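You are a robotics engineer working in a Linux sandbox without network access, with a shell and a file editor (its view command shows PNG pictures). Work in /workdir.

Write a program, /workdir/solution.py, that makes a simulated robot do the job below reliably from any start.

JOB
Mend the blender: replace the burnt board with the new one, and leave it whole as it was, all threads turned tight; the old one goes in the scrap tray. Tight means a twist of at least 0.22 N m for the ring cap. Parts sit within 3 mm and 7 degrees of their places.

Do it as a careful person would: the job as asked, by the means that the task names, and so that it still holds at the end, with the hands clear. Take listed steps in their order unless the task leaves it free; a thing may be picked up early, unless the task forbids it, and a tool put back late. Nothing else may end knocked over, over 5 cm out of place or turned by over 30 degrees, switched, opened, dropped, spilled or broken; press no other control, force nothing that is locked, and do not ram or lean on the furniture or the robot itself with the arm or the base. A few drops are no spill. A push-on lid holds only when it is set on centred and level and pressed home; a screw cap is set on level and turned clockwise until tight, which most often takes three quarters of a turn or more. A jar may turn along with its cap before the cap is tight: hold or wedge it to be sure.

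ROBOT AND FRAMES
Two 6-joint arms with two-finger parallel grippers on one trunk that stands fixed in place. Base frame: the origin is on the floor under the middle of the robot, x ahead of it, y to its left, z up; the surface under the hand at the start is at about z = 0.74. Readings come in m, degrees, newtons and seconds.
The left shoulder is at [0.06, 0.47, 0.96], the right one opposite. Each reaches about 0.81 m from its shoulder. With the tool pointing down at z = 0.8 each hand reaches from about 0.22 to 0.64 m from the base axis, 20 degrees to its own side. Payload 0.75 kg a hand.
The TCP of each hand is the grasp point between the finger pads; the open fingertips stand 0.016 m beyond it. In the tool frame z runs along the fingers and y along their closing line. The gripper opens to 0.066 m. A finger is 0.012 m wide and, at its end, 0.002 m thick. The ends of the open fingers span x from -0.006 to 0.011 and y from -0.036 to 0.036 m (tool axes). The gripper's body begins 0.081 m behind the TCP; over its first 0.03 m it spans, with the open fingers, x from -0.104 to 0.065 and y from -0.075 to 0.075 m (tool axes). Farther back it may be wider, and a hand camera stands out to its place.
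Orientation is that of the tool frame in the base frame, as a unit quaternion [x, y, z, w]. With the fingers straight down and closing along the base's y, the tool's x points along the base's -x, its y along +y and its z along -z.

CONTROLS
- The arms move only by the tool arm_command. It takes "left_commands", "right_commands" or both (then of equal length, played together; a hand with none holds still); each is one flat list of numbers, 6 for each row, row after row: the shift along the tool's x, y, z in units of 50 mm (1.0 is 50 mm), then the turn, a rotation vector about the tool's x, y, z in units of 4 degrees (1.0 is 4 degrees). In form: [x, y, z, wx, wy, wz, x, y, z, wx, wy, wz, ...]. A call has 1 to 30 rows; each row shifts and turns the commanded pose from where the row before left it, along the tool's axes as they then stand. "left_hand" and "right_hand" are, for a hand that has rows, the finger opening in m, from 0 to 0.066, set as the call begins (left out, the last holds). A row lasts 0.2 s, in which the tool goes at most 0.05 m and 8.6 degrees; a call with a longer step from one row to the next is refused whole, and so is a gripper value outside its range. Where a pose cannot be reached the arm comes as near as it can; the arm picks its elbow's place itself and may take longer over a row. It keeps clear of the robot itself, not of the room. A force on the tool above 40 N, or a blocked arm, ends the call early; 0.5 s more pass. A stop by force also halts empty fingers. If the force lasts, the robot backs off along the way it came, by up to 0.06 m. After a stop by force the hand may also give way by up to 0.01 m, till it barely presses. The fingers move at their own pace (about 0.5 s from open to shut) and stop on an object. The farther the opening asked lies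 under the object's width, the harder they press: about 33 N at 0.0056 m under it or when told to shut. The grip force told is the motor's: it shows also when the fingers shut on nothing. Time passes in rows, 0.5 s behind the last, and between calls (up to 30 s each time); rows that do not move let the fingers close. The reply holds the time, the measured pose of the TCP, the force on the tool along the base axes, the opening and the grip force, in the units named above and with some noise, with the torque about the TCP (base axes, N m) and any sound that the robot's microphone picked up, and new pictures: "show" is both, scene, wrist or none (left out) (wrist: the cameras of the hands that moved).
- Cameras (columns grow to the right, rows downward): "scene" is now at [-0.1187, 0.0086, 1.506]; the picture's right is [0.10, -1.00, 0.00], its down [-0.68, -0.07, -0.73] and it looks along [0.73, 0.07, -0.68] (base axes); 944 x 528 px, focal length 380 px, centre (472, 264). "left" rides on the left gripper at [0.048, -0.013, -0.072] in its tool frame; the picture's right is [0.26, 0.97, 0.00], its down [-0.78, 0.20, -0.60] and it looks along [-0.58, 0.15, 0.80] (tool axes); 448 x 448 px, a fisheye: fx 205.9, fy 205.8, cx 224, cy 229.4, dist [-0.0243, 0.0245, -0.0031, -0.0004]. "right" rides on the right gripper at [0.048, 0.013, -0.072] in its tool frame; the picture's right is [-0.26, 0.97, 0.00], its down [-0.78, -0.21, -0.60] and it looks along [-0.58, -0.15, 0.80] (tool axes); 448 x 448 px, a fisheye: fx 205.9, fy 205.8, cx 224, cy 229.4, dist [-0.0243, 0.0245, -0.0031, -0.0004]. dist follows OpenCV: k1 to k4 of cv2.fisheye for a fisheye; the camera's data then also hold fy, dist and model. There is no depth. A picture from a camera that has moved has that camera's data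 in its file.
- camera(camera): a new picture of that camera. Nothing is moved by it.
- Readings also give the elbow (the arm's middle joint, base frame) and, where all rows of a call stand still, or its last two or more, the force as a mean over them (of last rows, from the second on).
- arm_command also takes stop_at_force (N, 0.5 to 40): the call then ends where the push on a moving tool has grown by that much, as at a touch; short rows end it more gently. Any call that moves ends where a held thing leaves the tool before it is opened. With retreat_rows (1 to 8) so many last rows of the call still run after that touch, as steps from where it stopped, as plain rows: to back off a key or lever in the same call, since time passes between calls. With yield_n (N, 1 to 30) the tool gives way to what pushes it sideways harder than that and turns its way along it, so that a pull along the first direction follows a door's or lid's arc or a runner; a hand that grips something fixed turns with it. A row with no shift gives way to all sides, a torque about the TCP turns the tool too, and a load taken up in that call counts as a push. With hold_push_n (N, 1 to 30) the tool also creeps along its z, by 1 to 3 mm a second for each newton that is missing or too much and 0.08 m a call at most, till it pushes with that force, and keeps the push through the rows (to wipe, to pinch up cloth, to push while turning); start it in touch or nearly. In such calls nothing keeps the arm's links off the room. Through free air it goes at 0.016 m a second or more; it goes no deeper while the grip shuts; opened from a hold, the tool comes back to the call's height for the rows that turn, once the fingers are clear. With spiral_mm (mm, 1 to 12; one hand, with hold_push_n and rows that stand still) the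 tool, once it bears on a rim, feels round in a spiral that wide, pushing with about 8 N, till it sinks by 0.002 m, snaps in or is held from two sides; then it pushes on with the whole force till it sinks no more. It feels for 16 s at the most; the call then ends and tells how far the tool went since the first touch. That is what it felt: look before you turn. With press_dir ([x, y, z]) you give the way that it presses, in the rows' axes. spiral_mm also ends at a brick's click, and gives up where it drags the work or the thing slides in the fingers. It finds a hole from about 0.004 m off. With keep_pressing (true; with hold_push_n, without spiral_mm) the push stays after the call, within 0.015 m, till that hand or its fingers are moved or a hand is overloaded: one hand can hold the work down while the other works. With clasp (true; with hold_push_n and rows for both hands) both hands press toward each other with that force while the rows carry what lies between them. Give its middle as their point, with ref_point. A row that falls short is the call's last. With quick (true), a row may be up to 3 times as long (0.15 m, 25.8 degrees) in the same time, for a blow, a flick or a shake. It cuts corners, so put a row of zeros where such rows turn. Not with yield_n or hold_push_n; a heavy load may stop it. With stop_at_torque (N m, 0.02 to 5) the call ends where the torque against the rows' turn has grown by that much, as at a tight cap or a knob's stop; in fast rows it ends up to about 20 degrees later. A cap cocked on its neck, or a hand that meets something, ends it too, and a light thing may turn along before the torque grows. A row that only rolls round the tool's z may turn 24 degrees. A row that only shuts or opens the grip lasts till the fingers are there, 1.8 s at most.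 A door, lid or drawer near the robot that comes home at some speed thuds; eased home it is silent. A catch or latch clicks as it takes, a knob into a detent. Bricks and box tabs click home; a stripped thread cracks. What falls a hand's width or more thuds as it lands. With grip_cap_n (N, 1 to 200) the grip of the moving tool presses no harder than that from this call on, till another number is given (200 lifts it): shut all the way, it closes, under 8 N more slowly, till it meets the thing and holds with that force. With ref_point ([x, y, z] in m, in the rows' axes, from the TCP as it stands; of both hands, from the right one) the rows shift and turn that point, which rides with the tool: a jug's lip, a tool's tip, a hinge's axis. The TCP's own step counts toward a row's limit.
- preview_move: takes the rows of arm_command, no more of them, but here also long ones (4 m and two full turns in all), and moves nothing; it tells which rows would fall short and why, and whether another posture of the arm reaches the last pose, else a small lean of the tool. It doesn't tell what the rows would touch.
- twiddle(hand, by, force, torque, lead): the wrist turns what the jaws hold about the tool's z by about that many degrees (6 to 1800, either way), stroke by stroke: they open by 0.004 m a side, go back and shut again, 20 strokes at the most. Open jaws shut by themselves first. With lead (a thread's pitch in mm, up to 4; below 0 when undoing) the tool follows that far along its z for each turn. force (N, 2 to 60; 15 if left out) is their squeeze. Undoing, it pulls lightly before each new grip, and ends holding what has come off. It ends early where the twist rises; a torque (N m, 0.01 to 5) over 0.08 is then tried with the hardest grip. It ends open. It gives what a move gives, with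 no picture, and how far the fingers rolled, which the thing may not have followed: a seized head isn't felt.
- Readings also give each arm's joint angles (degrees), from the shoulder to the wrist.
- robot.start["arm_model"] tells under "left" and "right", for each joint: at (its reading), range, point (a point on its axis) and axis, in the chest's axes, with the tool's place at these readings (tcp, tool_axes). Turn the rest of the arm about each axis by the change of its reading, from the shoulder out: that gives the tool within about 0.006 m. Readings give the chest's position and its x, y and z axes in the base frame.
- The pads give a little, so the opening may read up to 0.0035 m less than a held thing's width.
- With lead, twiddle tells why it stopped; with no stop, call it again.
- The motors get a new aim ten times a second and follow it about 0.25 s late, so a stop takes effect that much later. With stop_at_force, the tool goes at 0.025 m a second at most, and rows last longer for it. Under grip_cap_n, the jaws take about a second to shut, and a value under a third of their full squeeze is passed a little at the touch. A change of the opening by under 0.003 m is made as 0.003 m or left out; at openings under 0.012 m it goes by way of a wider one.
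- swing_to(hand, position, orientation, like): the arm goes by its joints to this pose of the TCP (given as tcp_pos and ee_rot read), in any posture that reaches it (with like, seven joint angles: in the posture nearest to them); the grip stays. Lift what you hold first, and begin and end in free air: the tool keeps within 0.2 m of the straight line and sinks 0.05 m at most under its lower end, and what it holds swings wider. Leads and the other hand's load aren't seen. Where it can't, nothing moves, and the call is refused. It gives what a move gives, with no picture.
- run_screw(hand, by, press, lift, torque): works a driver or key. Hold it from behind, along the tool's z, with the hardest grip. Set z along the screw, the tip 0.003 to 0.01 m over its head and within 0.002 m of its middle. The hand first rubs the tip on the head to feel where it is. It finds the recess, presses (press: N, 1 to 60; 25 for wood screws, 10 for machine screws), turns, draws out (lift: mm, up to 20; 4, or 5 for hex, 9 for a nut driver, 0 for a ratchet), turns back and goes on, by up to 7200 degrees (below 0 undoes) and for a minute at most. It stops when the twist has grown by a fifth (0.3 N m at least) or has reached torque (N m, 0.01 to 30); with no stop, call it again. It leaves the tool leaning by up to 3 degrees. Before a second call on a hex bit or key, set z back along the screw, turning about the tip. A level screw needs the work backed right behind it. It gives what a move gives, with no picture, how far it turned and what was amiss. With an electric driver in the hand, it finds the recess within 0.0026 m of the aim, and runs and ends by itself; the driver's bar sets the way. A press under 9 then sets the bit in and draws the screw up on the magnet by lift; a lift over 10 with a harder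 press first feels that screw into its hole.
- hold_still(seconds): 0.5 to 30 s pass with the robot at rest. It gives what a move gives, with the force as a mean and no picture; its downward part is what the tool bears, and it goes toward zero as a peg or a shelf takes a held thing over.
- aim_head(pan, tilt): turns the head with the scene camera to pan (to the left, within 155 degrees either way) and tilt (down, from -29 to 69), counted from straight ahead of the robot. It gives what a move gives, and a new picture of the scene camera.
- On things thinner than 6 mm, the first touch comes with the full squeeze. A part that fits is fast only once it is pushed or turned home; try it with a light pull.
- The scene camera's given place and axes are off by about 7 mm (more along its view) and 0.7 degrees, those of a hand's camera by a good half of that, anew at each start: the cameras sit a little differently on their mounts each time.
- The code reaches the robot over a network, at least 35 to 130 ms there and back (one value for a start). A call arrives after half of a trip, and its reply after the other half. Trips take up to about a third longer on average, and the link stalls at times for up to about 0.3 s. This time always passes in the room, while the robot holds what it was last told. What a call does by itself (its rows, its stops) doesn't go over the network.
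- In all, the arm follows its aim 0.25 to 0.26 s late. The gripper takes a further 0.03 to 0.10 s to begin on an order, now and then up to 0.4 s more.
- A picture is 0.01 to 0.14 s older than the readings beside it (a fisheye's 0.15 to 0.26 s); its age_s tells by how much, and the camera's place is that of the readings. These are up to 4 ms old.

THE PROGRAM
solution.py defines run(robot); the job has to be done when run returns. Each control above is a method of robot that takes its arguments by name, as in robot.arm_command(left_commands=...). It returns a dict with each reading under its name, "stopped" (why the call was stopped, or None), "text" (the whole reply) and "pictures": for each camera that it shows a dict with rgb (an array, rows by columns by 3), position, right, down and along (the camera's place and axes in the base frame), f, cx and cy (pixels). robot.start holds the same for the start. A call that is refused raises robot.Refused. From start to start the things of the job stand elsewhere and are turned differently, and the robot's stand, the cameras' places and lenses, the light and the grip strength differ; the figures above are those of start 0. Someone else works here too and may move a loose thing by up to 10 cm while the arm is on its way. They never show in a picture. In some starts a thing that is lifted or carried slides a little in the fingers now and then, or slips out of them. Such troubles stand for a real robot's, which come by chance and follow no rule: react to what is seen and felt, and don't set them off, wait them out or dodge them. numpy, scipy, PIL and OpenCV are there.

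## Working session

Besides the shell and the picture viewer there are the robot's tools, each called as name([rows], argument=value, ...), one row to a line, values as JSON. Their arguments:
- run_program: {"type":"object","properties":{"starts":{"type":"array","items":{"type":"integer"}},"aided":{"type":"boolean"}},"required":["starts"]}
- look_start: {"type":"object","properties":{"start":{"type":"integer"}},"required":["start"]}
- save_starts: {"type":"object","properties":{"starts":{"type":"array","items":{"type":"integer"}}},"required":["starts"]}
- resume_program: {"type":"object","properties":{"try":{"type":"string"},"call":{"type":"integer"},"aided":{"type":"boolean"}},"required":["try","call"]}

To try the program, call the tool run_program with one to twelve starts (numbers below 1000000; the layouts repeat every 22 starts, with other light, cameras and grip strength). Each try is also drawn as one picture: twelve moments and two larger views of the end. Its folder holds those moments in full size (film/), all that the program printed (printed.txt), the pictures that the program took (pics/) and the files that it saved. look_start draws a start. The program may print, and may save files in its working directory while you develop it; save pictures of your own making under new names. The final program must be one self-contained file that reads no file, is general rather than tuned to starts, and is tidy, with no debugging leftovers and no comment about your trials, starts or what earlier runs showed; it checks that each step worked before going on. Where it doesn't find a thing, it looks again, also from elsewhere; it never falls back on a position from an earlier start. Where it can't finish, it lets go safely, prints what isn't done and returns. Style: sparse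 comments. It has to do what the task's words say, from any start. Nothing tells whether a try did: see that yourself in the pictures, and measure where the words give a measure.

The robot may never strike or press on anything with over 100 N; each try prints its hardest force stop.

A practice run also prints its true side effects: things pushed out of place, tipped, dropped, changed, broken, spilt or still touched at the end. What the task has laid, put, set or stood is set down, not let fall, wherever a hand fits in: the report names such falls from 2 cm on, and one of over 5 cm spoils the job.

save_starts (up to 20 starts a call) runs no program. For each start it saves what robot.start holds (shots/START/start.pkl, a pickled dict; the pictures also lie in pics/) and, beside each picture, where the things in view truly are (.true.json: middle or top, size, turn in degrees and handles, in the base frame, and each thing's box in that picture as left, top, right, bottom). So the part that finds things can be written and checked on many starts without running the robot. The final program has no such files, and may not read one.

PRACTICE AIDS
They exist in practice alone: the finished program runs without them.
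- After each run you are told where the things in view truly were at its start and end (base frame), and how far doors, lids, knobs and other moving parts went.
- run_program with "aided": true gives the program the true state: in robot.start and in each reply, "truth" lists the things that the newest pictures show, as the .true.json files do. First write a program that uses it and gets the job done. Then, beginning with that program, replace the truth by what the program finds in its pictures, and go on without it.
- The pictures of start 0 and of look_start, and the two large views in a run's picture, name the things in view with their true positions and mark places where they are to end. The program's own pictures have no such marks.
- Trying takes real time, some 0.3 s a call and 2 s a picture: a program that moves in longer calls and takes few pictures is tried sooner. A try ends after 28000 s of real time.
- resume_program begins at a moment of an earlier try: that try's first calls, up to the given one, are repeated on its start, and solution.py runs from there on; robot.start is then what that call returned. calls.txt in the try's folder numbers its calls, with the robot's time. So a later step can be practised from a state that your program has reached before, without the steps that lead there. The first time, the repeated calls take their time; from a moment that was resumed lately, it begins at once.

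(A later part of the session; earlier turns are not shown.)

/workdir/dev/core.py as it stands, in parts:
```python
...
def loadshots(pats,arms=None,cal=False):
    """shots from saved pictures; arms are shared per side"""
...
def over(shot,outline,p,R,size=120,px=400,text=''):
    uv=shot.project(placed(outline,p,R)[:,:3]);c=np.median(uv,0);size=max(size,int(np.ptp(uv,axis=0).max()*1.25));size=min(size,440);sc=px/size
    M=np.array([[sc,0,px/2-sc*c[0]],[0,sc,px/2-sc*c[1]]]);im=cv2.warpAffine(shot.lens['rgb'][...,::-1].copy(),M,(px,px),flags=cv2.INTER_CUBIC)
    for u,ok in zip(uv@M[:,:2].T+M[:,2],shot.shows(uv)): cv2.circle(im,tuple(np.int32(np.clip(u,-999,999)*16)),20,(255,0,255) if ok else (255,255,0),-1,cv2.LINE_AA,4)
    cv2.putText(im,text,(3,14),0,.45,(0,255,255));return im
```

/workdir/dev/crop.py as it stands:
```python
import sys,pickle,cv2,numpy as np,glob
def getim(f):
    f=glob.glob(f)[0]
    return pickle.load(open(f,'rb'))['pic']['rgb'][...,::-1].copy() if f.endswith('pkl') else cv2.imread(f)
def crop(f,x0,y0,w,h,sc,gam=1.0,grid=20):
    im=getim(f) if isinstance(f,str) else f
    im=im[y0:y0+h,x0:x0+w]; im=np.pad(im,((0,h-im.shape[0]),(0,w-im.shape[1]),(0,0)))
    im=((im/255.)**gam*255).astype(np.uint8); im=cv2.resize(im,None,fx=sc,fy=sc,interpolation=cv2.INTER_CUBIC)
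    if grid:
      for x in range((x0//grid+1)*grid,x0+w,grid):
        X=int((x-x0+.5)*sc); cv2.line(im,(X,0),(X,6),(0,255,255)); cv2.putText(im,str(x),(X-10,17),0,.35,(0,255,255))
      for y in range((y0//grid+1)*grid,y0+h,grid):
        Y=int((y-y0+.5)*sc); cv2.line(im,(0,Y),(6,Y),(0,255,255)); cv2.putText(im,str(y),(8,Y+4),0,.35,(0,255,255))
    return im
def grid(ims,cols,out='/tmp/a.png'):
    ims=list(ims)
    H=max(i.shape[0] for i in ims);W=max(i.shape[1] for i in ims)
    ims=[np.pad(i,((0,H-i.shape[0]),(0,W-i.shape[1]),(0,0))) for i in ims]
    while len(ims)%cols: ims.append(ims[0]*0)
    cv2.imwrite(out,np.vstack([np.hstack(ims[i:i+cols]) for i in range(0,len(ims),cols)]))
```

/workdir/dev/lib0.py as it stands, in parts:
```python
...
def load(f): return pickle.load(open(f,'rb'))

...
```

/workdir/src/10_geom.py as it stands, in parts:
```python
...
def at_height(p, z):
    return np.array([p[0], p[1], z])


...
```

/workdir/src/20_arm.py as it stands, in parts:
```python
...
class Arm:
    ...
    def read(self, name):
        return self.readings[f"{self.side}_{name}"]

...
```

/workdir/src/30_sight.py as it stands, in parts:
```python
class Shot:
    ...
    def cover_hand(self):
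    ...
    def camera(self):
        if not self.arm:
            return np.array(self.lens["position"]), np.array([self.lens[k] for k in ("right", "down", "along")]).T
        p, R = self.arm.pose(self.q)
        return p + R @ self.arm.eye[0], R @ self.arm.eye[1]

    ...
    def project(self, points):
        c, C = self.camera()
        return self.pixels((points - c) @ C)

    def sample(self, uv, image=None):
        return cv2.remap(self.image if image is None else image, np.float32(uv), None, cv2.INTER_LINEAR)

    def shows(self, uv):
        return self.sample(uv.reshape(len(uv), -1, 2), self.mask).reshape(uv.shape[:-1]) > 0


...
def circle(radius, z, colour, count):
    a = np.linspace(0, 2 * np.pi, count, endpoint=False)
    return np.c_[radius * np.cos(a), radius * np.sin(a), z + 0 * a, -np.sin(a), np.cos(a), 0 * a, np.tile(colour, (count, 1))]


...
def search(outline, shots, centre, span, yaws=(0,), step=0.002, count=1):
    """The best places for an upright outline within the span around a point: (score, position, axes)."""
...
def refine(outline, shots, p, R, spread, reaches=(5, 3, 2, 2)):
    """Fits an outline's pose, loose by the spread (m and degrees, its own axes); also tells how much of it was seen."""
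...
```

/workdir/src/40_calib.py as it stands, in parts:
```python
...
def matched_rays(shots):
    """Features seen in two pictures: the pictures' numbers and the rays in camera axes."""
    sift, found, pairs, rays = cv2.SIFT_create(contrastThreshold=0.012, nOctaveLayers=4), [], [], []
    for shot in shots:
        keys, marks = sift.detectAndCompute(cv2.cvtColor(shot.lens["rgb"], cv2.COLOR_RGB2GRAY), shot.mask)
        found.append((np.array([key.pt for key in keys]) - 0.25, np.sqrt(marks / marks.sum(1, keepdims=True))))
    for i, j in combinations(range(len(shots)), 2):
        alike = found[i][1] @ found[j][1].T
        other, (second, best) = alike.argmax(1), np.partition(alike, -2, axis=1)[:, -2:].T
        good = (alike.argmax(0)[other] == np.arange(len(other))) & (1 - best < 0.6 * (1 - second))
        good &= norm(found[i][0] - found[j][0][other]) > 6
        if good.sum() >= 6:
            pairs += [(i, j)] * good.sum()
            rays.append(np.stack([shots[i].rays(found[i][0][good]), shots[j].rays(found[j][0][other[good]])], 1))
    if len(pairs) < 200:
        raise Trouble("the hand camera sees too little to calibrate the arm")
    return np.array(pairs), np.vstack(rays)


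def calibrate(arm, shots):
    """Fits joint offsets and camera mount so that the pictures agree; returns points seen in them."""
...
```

View /tmp/a.png

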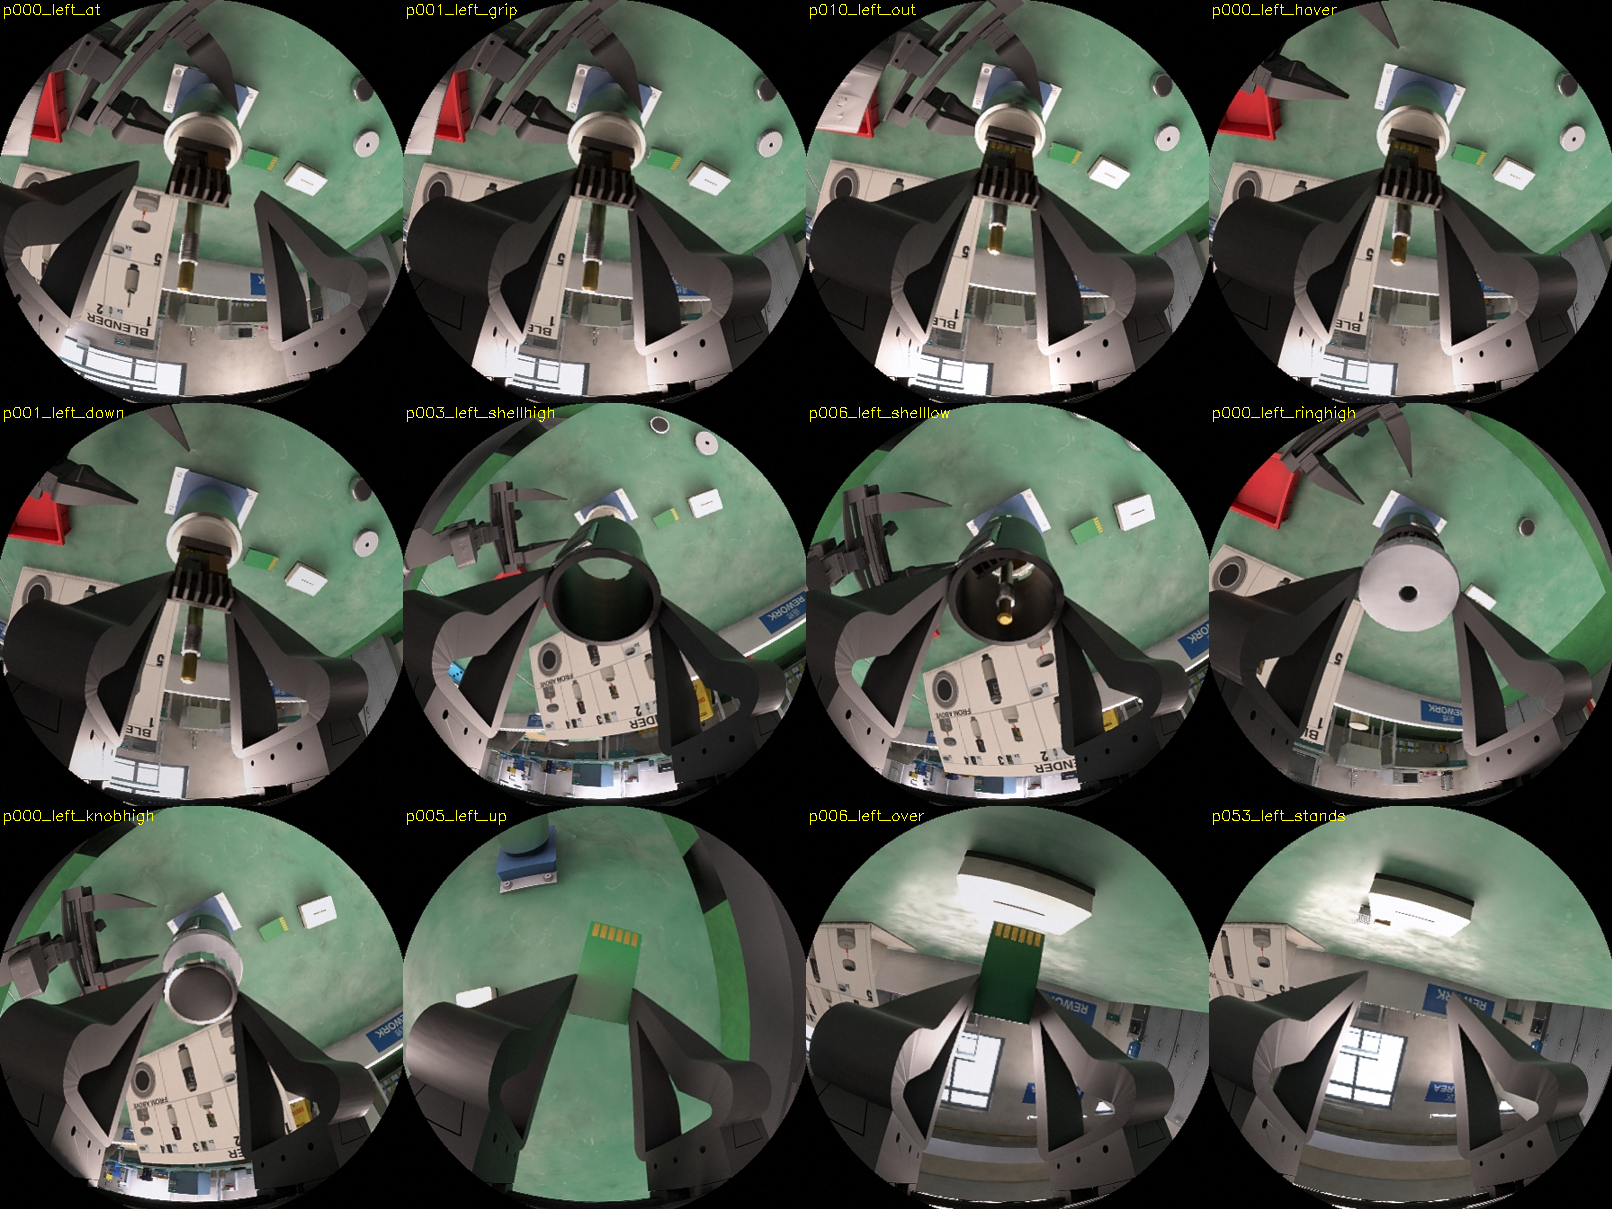

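```bash
cd /workdir; ls -la /tmp/cal6.pkl; cat dev/cal6.py; python - <<'E'
import pickle
print(pickle.load(open('/tmp/cal6.pkl','rb')))
d=pickle.load(open('runs/019_start6/p014_left_open.pkl','rb'));print(d.keys());print(d['truth'])
E
cat runs/029_start6/solution.py | head -70; cat runs/023_start6/solution.py
```

```text
-rw-r--r-- 1 agent agent 446 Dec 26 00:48 /tmp/cal6.pkl
from fit_obj import *
import fit2
sets,S2=pickle.load(open('/tmp/A3.pkl','rb'));S.update(S2)
def tool(v):
    c,C=MOUNT[v.h];R=v.cam[1]@(mat(v.m[3:6])@C).T;return v.cam[0]-R@(c+v.m[:3]),R
def kin(A):
    def res(x):
        o=[]
        for v in A:
            p,R=tool(v);p0,R0=fk(v.h,v.q);p1,R1=fk(v.h,v.q+x[:6])
            o.append(np.r_[(p-(v.p+p1-p0+x[6:9]))/.001,rv(R@(R1@R0.T@v.R).T)/.005])
        return np.r_[np.ravel(o),x/np.r_[[.03]*3,[.07]*3,[.008]*3]]
    r=least_squares(res,np.zeros(9),loss='soft_l1',x_scale=.01);print(r.fun[:-9].reshape(-1,6).round(1));return r.x
for key,pats in(('6right',['/workdir/runs/006_start6/p02[3-6]*','/workdir/runs/008_start6/*right*above*']),('6left',['/workdir/runs/006_start6/p00[1-8]*','/workdir/runs/006_start6/p01[4-8]*'])):
    A=loadset(pats,key,[.42,.12,0])
    for v in A:
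        v.m[0]+=.00285-.0016;fit2.search(v,S,1500)
        for L,f in((4,1.),(2.5,.5),(2,.4)): observe(v,S,L);m=fitview(v,S,f)
    x=kin(A);print(key,np.round(x,5).tolist(),np.degrees(x[:6]).round(1),A[0].m)
    if key=='6right': grid([show(v,S) for v in A],3)
(array([ 0.        ,  0.02744056, -0.00082586,  0.00879897,  0.00058333,
       -0.01204556]), array([0.        , 0.        , 0.00666101]), (array([ 0.04902341, -0.01162831, -0.06754101]), array([[ 0.26350855, -0.77602909, -0.57298876],
       [ 0.96469461,  0.21135524,  0.15726852],
       [-0.00098757, -0.59423018,  0.80431829]])))
dict_keys(['pic', 'cam', 'tag', 'truth', 'read'])
[{'name': 'new board', 'centre': [0.481, 0.225, 0.744], 'size': [0.03, 0.01, 0.052], 'yaw': 4.0, 'tilt': 86, 'foot_top_z': [0.737, 0.751]}, {'name': 'handle shell', 'centre': [0.242, 0.359, 0.777], 'size': [0.056, 0.055, 0.075], 'yaw': -86.0, 'tilt': 0, 'foot_top_z': [0.74, 0.815]}, {'name': 'ring cap', 'centre': [0.361, 0.379, 0.746], 'size': [0.05, 0.05, 0.012], 'yaw': -32.0, 'tilt': 0, 'foot_top_z': [0.74, 0.752]}, {'name': 'top knob', 'centre': [0.299, 0.301, 0.746], 'size': [0.038, 0.038, 0.013], 'yaw': -89.0, 'tilt': 0, 'foot_top_z': [0.74, 0.753]}, {'name': 'burnt board', 'centre': [0.409, 0.119, 0.899], 'size': [0.03, 0.01, 0.052], 'yaw': -87.0, 'tilt': 2, 'foot_top_z': [0.873, 0.925]}, {'name': 'scrap tray', 'top': [0.46, -0.18, 0.744], 'size': [0.15, 0.11], 'yaw': -90.0}, {'name': 'blender body', 'centre': [0.42, 0.12, 0.854], 'size': [0.057, 0.057, 0.217], 'yaw': -87.0, 'tilt': 0, 'foot_top_z': [0.746, 0.963]}, {'name': 'scrap tray', 'centre': [0.46, -0.18, 0.757], 'size': [0.16, 0.12, 0.035], 'yaw': -90.0, 'tilt': 0, 'foot_top_z': [0.74, 0.775]}, {'name': 'board block', 'centre': [0.48, 0.32, 0.748], 'size': [0.07, 0.044, 0.017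], 'yaw': -90.0, 'tilt': 0, 'foot_top_z': [0.74, 0.757]}, {'name': 'leaflet', 'centre': [0.72, -0.077, 0.873], 'size': [0.42, 0.193, 0.265], 'yaw': -86.0, 'tilt': 0, 'foot_top_z': [0.74, 1.005]}]
import sys; sys.path.insert(0,'/workdir/dev')
from core import *
N=('new board','board block')
def run(robot):
    x=X(robot);B=np.array([.42,.12,0]);L,R=x.L,x.R;x.load()
    R.shift[:]=[0,0,-.004];L.shift[:]=[.0005,0,-.002]
    S=np.array([.36,.30,.746]);Q=leaning(-110,0);o=-Q[:,0]*.0036
    L.swing(L.solve(S+o+[0,0,.07],Q));L.settle(S+o+[0,0,.03],Q);L.settle(S+o+[0,0,.0122],Q,step=.006);L.relax();x.pic('left','down');x.say('down',L,N)
    L.grip(.045);L.line(S+o+[0,0,.05],Q);x.pic('left','laid');x.say('laid',L,N)
    t=x.truth('new board');C=np.array(t['centre']);az=t['yaw']+90;az=-110+wrap(az+110,180);d=about(EZ,az)@EX
    Q=leaning(az,35,180);G=np.r_[C[:2],.748]-.011*d;T=np.array([.0036,0,.0115]);P=G-Q@T
    print('low corner',P+Q@[-.0013,0,.0163])
    L.swing(L.solve(P+[0,0,.05],Q));L.settle(P+[0,0,.03],Q);x.pic('left','hover');L.settle(P,Q,step=.008);L.relax();x.pic('left','at');x.say('at',L,N)
    L.grip(0,200);x.pic('left','grip');x.say('grip',L,N)
    p,Q=L.pose();t=x.truth('new board');C=np.array(t['centre'])
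    k=np.radians(4.);tip=np.r_[C[:2],.7465]+d*.026+[0,0,-.0015];tipT=Q.T@(tip-p);print('tip in tool',tipT)
    L.line(P+[0,0,.08],Q);x.pic('left','up');x.say('up',L,N)
    K=np.array([.48,.32,.757]);Q=leaning(0,55+4)
    q=L.solve(K+[0,0,.06]-Q@tipT,Q);print(np.degrees(q),np.degrees(L.joints()));L.send([q]);L.settle(K+[0,0,.01]-Q@tipT,Q);x.pic('left','over');x.say('over',L,N);x.save('over')
    for dx,dy in((0,0),(3,0),(-3,0),(2,0),(-2,0),(0,2),(0,-3),(0,0)):
        o=np.array([dx,dy,0])*.001;L.settle(K+o+[0,0,.005]-Q@tipT,Q,.0005);q=L.joints();print('OFFSET',dx,dy)
        for z in np.arange(.002,-.016,-.002):
            L.track([L.solve(K+o+[0,0,z]-Q@tipT,Q,q)]);x.pic('left');t=x.truth('new board');b=x.truth('board block');p,Q1=L.pose()
            print('  %.3f'%z,p+Q1@tipT,L.read('wrist_force'),t['centre'],t['yaw'],t['tilt'],t['foot_top_z'],b['centre'],b['yaw'])
            if (p+Q1@tipT)[2]-K[2]-z>.004: break
    L.relax();L.grip(.045);p,Q=L.pose();L.line(p-Q[:,2]*.04,Q);x.pic('left','stands');x.say('stands',L,N);x.save('stands')
import sys; sys.path.insert(0,'/workdir/dev')
from core import *
N=('blender body','ring cap','handle shell')
def run(robot):
    x=X(robot);B=np.array([.42,.12,0]);L,R=x.L,x.R;x.load()
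    R.shift[:]=[0,0,-.004];L.shift[:]=[.0005,0,-.002]
    Q=leaning(-44,0,-60);K=-Q[:,0]*.0036;T=np.array([.361,.379,0]);L.line(T+K+[0,0,1.0],Q,.03)
    L.settle(T+K+[0,0,.80],Q,step=.03);L.settle(T+K+[0,0,.7595],Q,step=.008);L.relax();L.grip(0,200);x.say('ring',L,N[1:2])
    L.line(T+K+[0,0,1.0],Q,.03);L.settle(B+K+[0,0,.99],Q,.0005);x.pic('left','ringhigh');x.say('over',L,N);x.save('over')
    q=L.joints()
    for z in np.arange(.988,.959,-.002):
        L.track([L.solve(B+K+[0,0,z],Q,q)]);x.pic('scene');x.say('down %.3f'%z,L,N[1:2])
    x.save('on');z=.9625
    for k in range(11):
        L.grip(0,200);p=B+[0,0,z]
        for i in range(4):
            Qs=[about(EZ,-30*i-a)@Q for a in(6,12,18,24,30)];L.track(L.plan([(p-Q1[:,0]*.0036,Q1) for Q1 in Qs],L.joints()))
            if abs(L.read('wrist_torque')[2])>.25: x.say('tight',L);x.pic('scene');x.say('',L,N);x.save('tight');return
        x.pic('scene');x.say('turned %d'%(120*k+120),L,N[1:2])
        L.grip(.066);z-=.0004;L.settle(B+K+[0,0,z],Q,tries=2);L.relax()
```

```bash
cd /workdir; cat > dev/t_cloud.py <<'E'
import sys; sys.path.insert(0,'/workdir/dev')
from core import *
from crop import grid
ims=[]
for run in sys.argv[1:]:
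  G=np.stack(np.meshgrid(np.arange(1.0,.05,-.003),np.arange(.85,-.55,-.003),[TABLE],indexing='ij'),-1)[:,:,0]
  for h in('left','right'):
    S=loadshots(f'runs/{run}/p*_{h}_high*');a=S[0].arm;cloud=calibrate(a,S)
    st=np.array([np.where(s.shows(s.project(G))[...,None],s.sample(s.project(G)),np.nan) for s in S])
    im=np.uint8(np.nan_to_num(np.nanmedian(st,0)))[...,::-1].copy()
    for p in cloud:
        c=(255,255,255) if abs(p[2]-TABLE)<.005 else (0,0,255) if p[2]>TABLE else (255,0,0)
        cv2.circle(im,(int((.85-p[1])/.003),int((1-p[0])/.003)),1,c,-1)
    ims.append(im);print(run,h,len(cloud),np.degrees(a.offset).round(1),a.shift)
grid(ims,4)
E
python dev/t_cloud.py 030_start0 030_start4 030_start7 030_start17 2>&1 | grep -v Warn
```

```text
  im=np.uint8(np.nan_to_num(np.nanmedian(st,0)))[...,::-1].copy()
030_start0 left 526 [ 0.   0.1 -0.5  0.9 -0.4 -2.7] [ 0.      0.     -0.0008]
030_start0 right 901 [ 0.  -0.  -0.1 -0.4 -1.9  2. ] [ 0.      0.     -0.0005]
030_start4 left 342 [ 0.   0.5 -0.  -0.6 -1.5  1. ] [ 0.      0.     -0.0019]
030_start4 right 228 [ 0.  -0.2  0.3  2.6 -1.8  1.2] [0.     0.     0.0012]
030_start7 left 704 [ 0.  -0.8  0.3  1.2  1.   2. ] [ 0.      0.     -0.0051]
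030_start7 right 487 [ 0.   0.4 -0.2  5.  -1.  -0.6] [0.     0.     0.0031]
030_start17 left 503 [ 0.  -0.1  0.  -4.1 -4.1 -8.1] [ 0.      0.     -0.0005]
030_start17 right 556 [ 0.   0.1 -0.   0.4  2.1 -0.9] [ 0.      0.     -0.0017]
```

View /tmp/a.png

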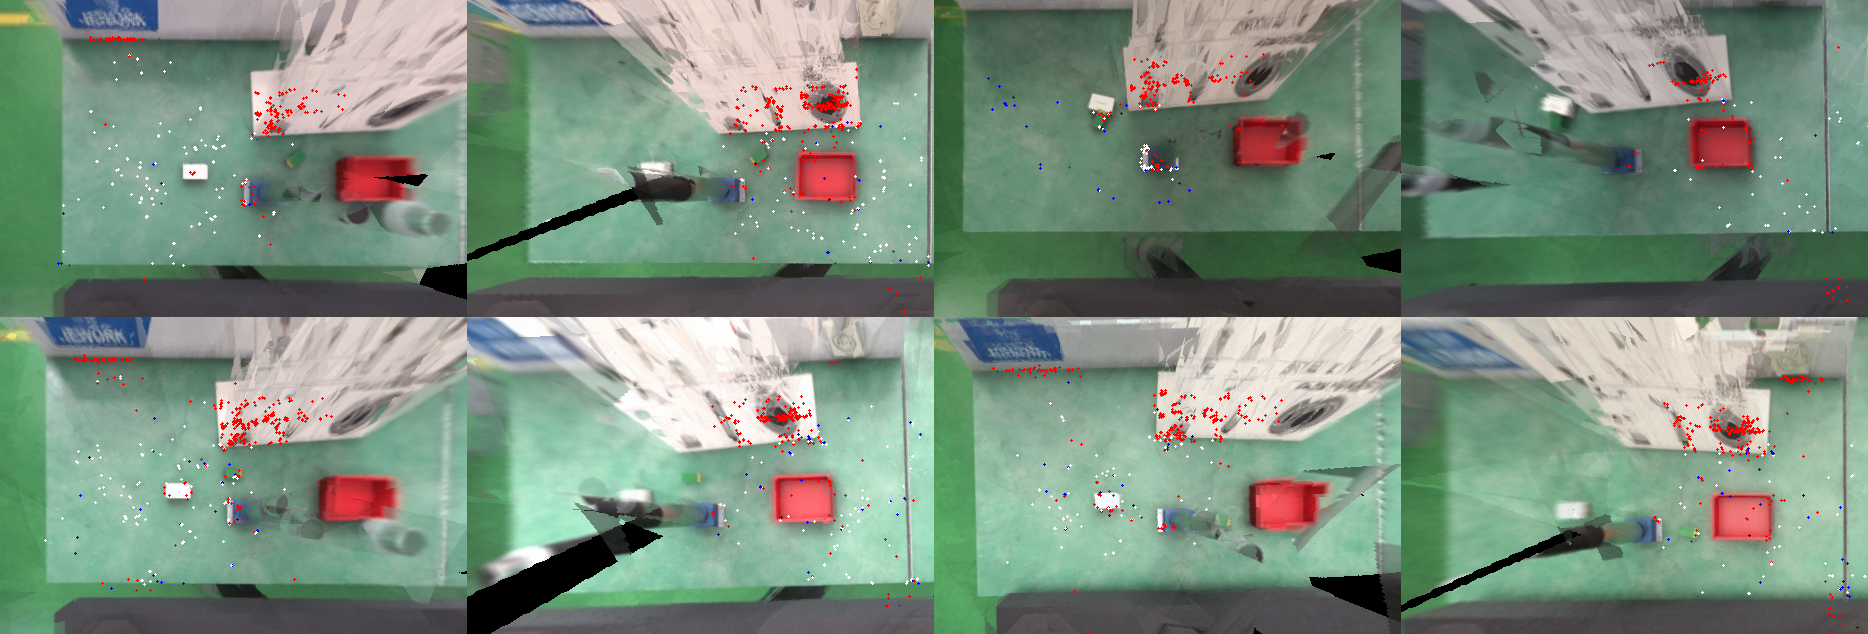

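```bash
cd /workdir; cat > /tmp/t_feat.py <<'E'
import sys; sys.path.insert(0,'/workdir/dev')
import core
from core import *
src=open('/workdir/src/40_calib.py').read()
variants={'plain':None,
 'log':"""
        grey = np.log(shot.image @ np.float32(LIGHT) + 10)
        grey = np.uint8(128 + 127 * np.tanh(G * (grey - cv2.GaussianBlur(grey, (0, 0), 12))))
        keys, marks = sift.detectAndCompute(grey, shot.mask)"""}
for name,G,thr in(('plain',0,.012),('log',3,.012),('log',3,.02),('log',6,.03)):
    s=src.replace('0.012, nOct','%g, nOct'%thr)
    if variants[name]: s=s.replace("\n        keys, marks = sift.detectAndCompute(cv2.cvtColor(shot.lens[\"rgb\"], cv2.COLOR_RGB2GRAY), shot.mask)",variants[name].replace('G *','%g *'%G))
    exec(s,core.__dict__);print(name,G,thr)
    for run in('030_start0','030_start4','030_start7','030_start17'):
        for h in('left','right'):
            S=loadshots(f'runs/{run}/p*_{h}_high*');a=S[0].arm;t=time.time();cloud=core.calibrate(a,S);t=time.time()-t
            _,p,R=search(WHOLE,S,np.array([.45,.14,NEST_TOP]),.12,(0,))[0];sc,p,R=refine(WHOLE,S,p,R,[.005,.005,.006,.5,.5,8])
            print(' ',run[4:],h,a.report[0],'%.2f'%a.report[1],a.report[2],np.degrees(a.offset[1:]).round(1),(a.eye[0]*1e3).round(1),'dz %.1f'%(a.shift[2]*1e3),'nest z %.1f sup %.2f'%((p[2]-NEST_TOP)*1e3,sc),'%.1fs'%t)
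E
python /tmp/t_feat.py
```

```text
plain 0 0.012
  start0 left 1501 0.21 243 [ 0.1 -0.5  0.9 -0.4 -2.7] [ 46.1  -9.7 -74.9] dz -0.8 nest z -1.2 sup 0.62 2.5s
  start0 right 1728 0.19 209 [-0.  -0.1 -0.4 -1.9  2. ] [ 51.   15.6 -71. ] dz -0.5 nest z 0.3 sup 0.61 2.3s
  start4 left 1073 0.23 57 [ 0.5 -0.  -0.6 -1.5  1. ] [ 49.8 -13.1 -78.6] dz -1.9 nest z -6.4 sup 0.53 2.5s
  start4 right 1032 0.22 71 [-0.2  0.3  2.6 -1.8  1.2] [ 53.   11.7 -66.6] dz 1.2 nest z -0.5 sup 0.52 2.8s
  start7 left 1492 0.24 144 [-0.8  0.3  1.2  1.   2. ] [ 37.4 -14.  -64.1] dz -5.1 nest z -2.8 sup 0.58 3.0s
  start7 right 1123 0.27 86 [ 0.4 -0.2  5.  -1.  -0.6] [ 44.1  16.4 -69.2] dz 3.1 nest z -1.8 sup 0.54 3.2s
  start17 left 1509 0.25 97 [-0.1  0.  -4.1 -4.1 -8.1] [ 48.9 -13.9 -77.9] dz -0.5 nest z 1.2 sup 0.58 3.7s
  start17 right 1373 0.20 73 [ 0.1 -0.   0.4  2.1 -0.9] [ 54.2  15.4 -73.1] dz -1.7 nest z -3.7 sup 0.67 4.5s
log 3 0.012
  start0 left 1897 0.23 441 [ 0.2 -0.5  0.9 -0.4 -2.7] [ 46.1  -9.7 -74.9] dz -0.4 nest z -1.2 sup 0.63 4.4s
  start0 right 2437 0.21 649 [ 0.2 -0.2 -0.4 -1.9  2. ] [ 51.1  15.6 -71.3] dz -0.6 nest z -0.4 sup 0.62 3.7s
  start4 left 879 0.25 46 [ 0.2 -0.  -0.6 -1.5  1. ] [ 49.8 -13.1 -78.7] dz -0.9 nest z -3.7 sup 0.53 4.5s
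  start4 right 1821 0.23 390 [-0.1  0.3  2.6 -1.7  1.2] [ 53.   11.7 -66.6] dz 1.6 nest z -0.4 sup 0.53 4.1s
  start7 left 1258 0.25 144 [-0.7  0.3  1.2  1.   2. ] [ 37.5 -14.  -64. ] dz -4.2 nest z -2.8 sup 0.58 4.0s
  start7 right 864 0.28 69 [ 0.3 -0.3  5.  -1.  -0.6] [ 44.1  16.4 -69.1] dz 2.7 nest z -0.7 sup 0.55 3.7s
  start17 left 1277 0.24 77 [ 0.1  0.  -4.1 -4.1 -8.1] [ 48.9 -13.9 -77.8] dz -0.8 nest z -0.3 sup 0.57 4.1s
  start17 right 994 0.24 46 [ 0.1 -0.   0.4  2.1 -0.9] [ 54.2  15.4 -73.1] dz -0.8 nest z -2.9 sup 0.67 3.8s
log 3 0.02
  start0 left 1553 0.22 301 [-0.  -0.4  0.9 -0.4 -2.7] [ 46.   -9.7 -74.9] dz -1.5 nest z -1.1 sup 0.62 2.7s
  start0 right 1853 0.19 390 [ 0.2 -0.2 -0.4 -1.9  2. ] [ 51.   15.6 -71.1] dz -0.4 nest z -0.3 sup 0.62 2.6s
  start4 left 873 0.24 42 [ 0.3 -0.  -0.6 -1.5  1. ] [ 49.8 -13.1 -78.7] dz -0.6 nest z -3.8 sup 0.53 3.7s
  start4 right 1376 0.22 232 [-0.2  0.3  2.6 -1.7  1.3] [ 53.   11.7 -66.6] dz 1.1 nest z -0.9 sup 0.53 2.6s
  start7 left 1176 0.24 131 [-0.7  0.3  1.2  0.9  2. ] [ 37.5 -14.1 -64.1] dz -4.2 nest z -2.8 sup 0.58 2.6s
  start7 right 840 0.27 64 [ 0.3 -0.2  5.  -1.  -0.6] [ 44.1  16.4 -69.1] dz 4.4 nest z 0.3 sup 0.54 3.5s
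  start17 left 1239 0.23 63 [ 0.  -0.  -4.1 -4.1 -8.1] [ 48.9 -13.9 -77.8] dz -1.4 nest z -0.7 sup 0.57 4.9s
  start17 right 956 0.22 42 [ 0.1  0.   0.4  2.1 -0.9] [ 54.2  15.4 -73.2] dz -0.3 nest z -2.9 sup 0.67 3.6s
log 6 0.03
  start0 left 1674 0.24 420 [ 0.2 -0.6  0.9 -0.4 -2.7] [ 46.1  -9.7 -74.9] dz -0.4 nest z -1.1 sup 0.62 3.7s
  start0 right 2079 0.20 502 [ 0.2 -0.2 -0.4 -1.9  2. ] [ 51.1  15.6 -71.2] dz -0.6 nest z -0.4 sup 0.62 3.6s
  start4 left 739 0.27 46 [ 0.4 -0.  -0.5 -1.5  1. ] [ 49.8 -13.2 -78.7] dz -1.2 nest z -5.6 sup 0.53 5.0s
  start4 right 1520 0.24 353 [-0.1  0.2  2.7 -1.7  1.2] [ 53.   11.7 -66.6] dz 1.4 nest z -0.2 sup 0.53 3.5s
  start7 left 1089 0.26 130 [-0.8  0.2  1.2  1.1  2. ] [ 37.5 -14.  -64.1] dz -4.9 nest z -2.3 sup 0.58 3.5s
  start7 right 754 0.27 63 [ 0.2 -0.   5.  -1.1 -0.5] [ 44.1  16.4 -69.2] dz 0.7 nest z -3.0 sup 0.55 3.8s
  start17 left 1110 0.25 66 [ 0.1  0.  -4.1 -4.1 -8.1] [ 48.9 -13.9 -77.7] dz -1.3 nest z -0.9 sup 0.57 4.2s
  start17 right 1002 0.24 41 [ 0.2 -0.   0.4  2.  -0.9] [ 54.3  15.4 -73.2] dz -0.7 nest z -3.3 sup 0.67 4.0s
```

```bash
cd /workdir; cat > /tmp/t_sp.py <<'E'
import sys; sys.path.insert(0,'/workdir/dev')
from core import *
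from crop import grid
eye=pickle.load(open('/tmp/cal6.pkl','rb'))[2]
S=loadshots(['runs/019_start6/p01[4-8]*left*','runs/021_start6/p000*']);a=S[0].arm;a.eye=eye;a.shift[:]=[.0005,0,-.002]
for s in S: s.cover_hand()
ims=[]
for s in S:
    sc,p,R=refine(NEST,[s],np.array([.42,.12,NEST_TOP]),np.eye(3),[.004,.004,.001,.1,.1,2]);print(sc,p,s.camera()[0])
    ims.append(over(s,np.vstack([circle(.0285,.866,LIGHT,24),circle(.0245,.875,LIGHT,24)]),at_height(p,0),R,110,520))
grid(ims,3)
E
python /tmp/t_sp.py
```

```text
0.6979166666666666 [0.4222 0.1215 0.7655] [0.376  0.1471 1.0613]
0.3958333333333333 [0.4202 0.122  0.7652] [0.3254 0.1961 0.9972]
0.44086021505376344 [0.4188 0.1199 0.765 ] [0.3159 0.2054 0.9446]
0.5104166666666666 [0.4217 0.1189 0.7652] [0.2865 0.1345 0.9549]
0.6170212765957447 [0.4182 0.1218 0.765 ] [0.3851 0.2482 0.9515]
0.46875 [0.4216 0.1203 0.7651] [0.3505 0.1055 0.9882]
```

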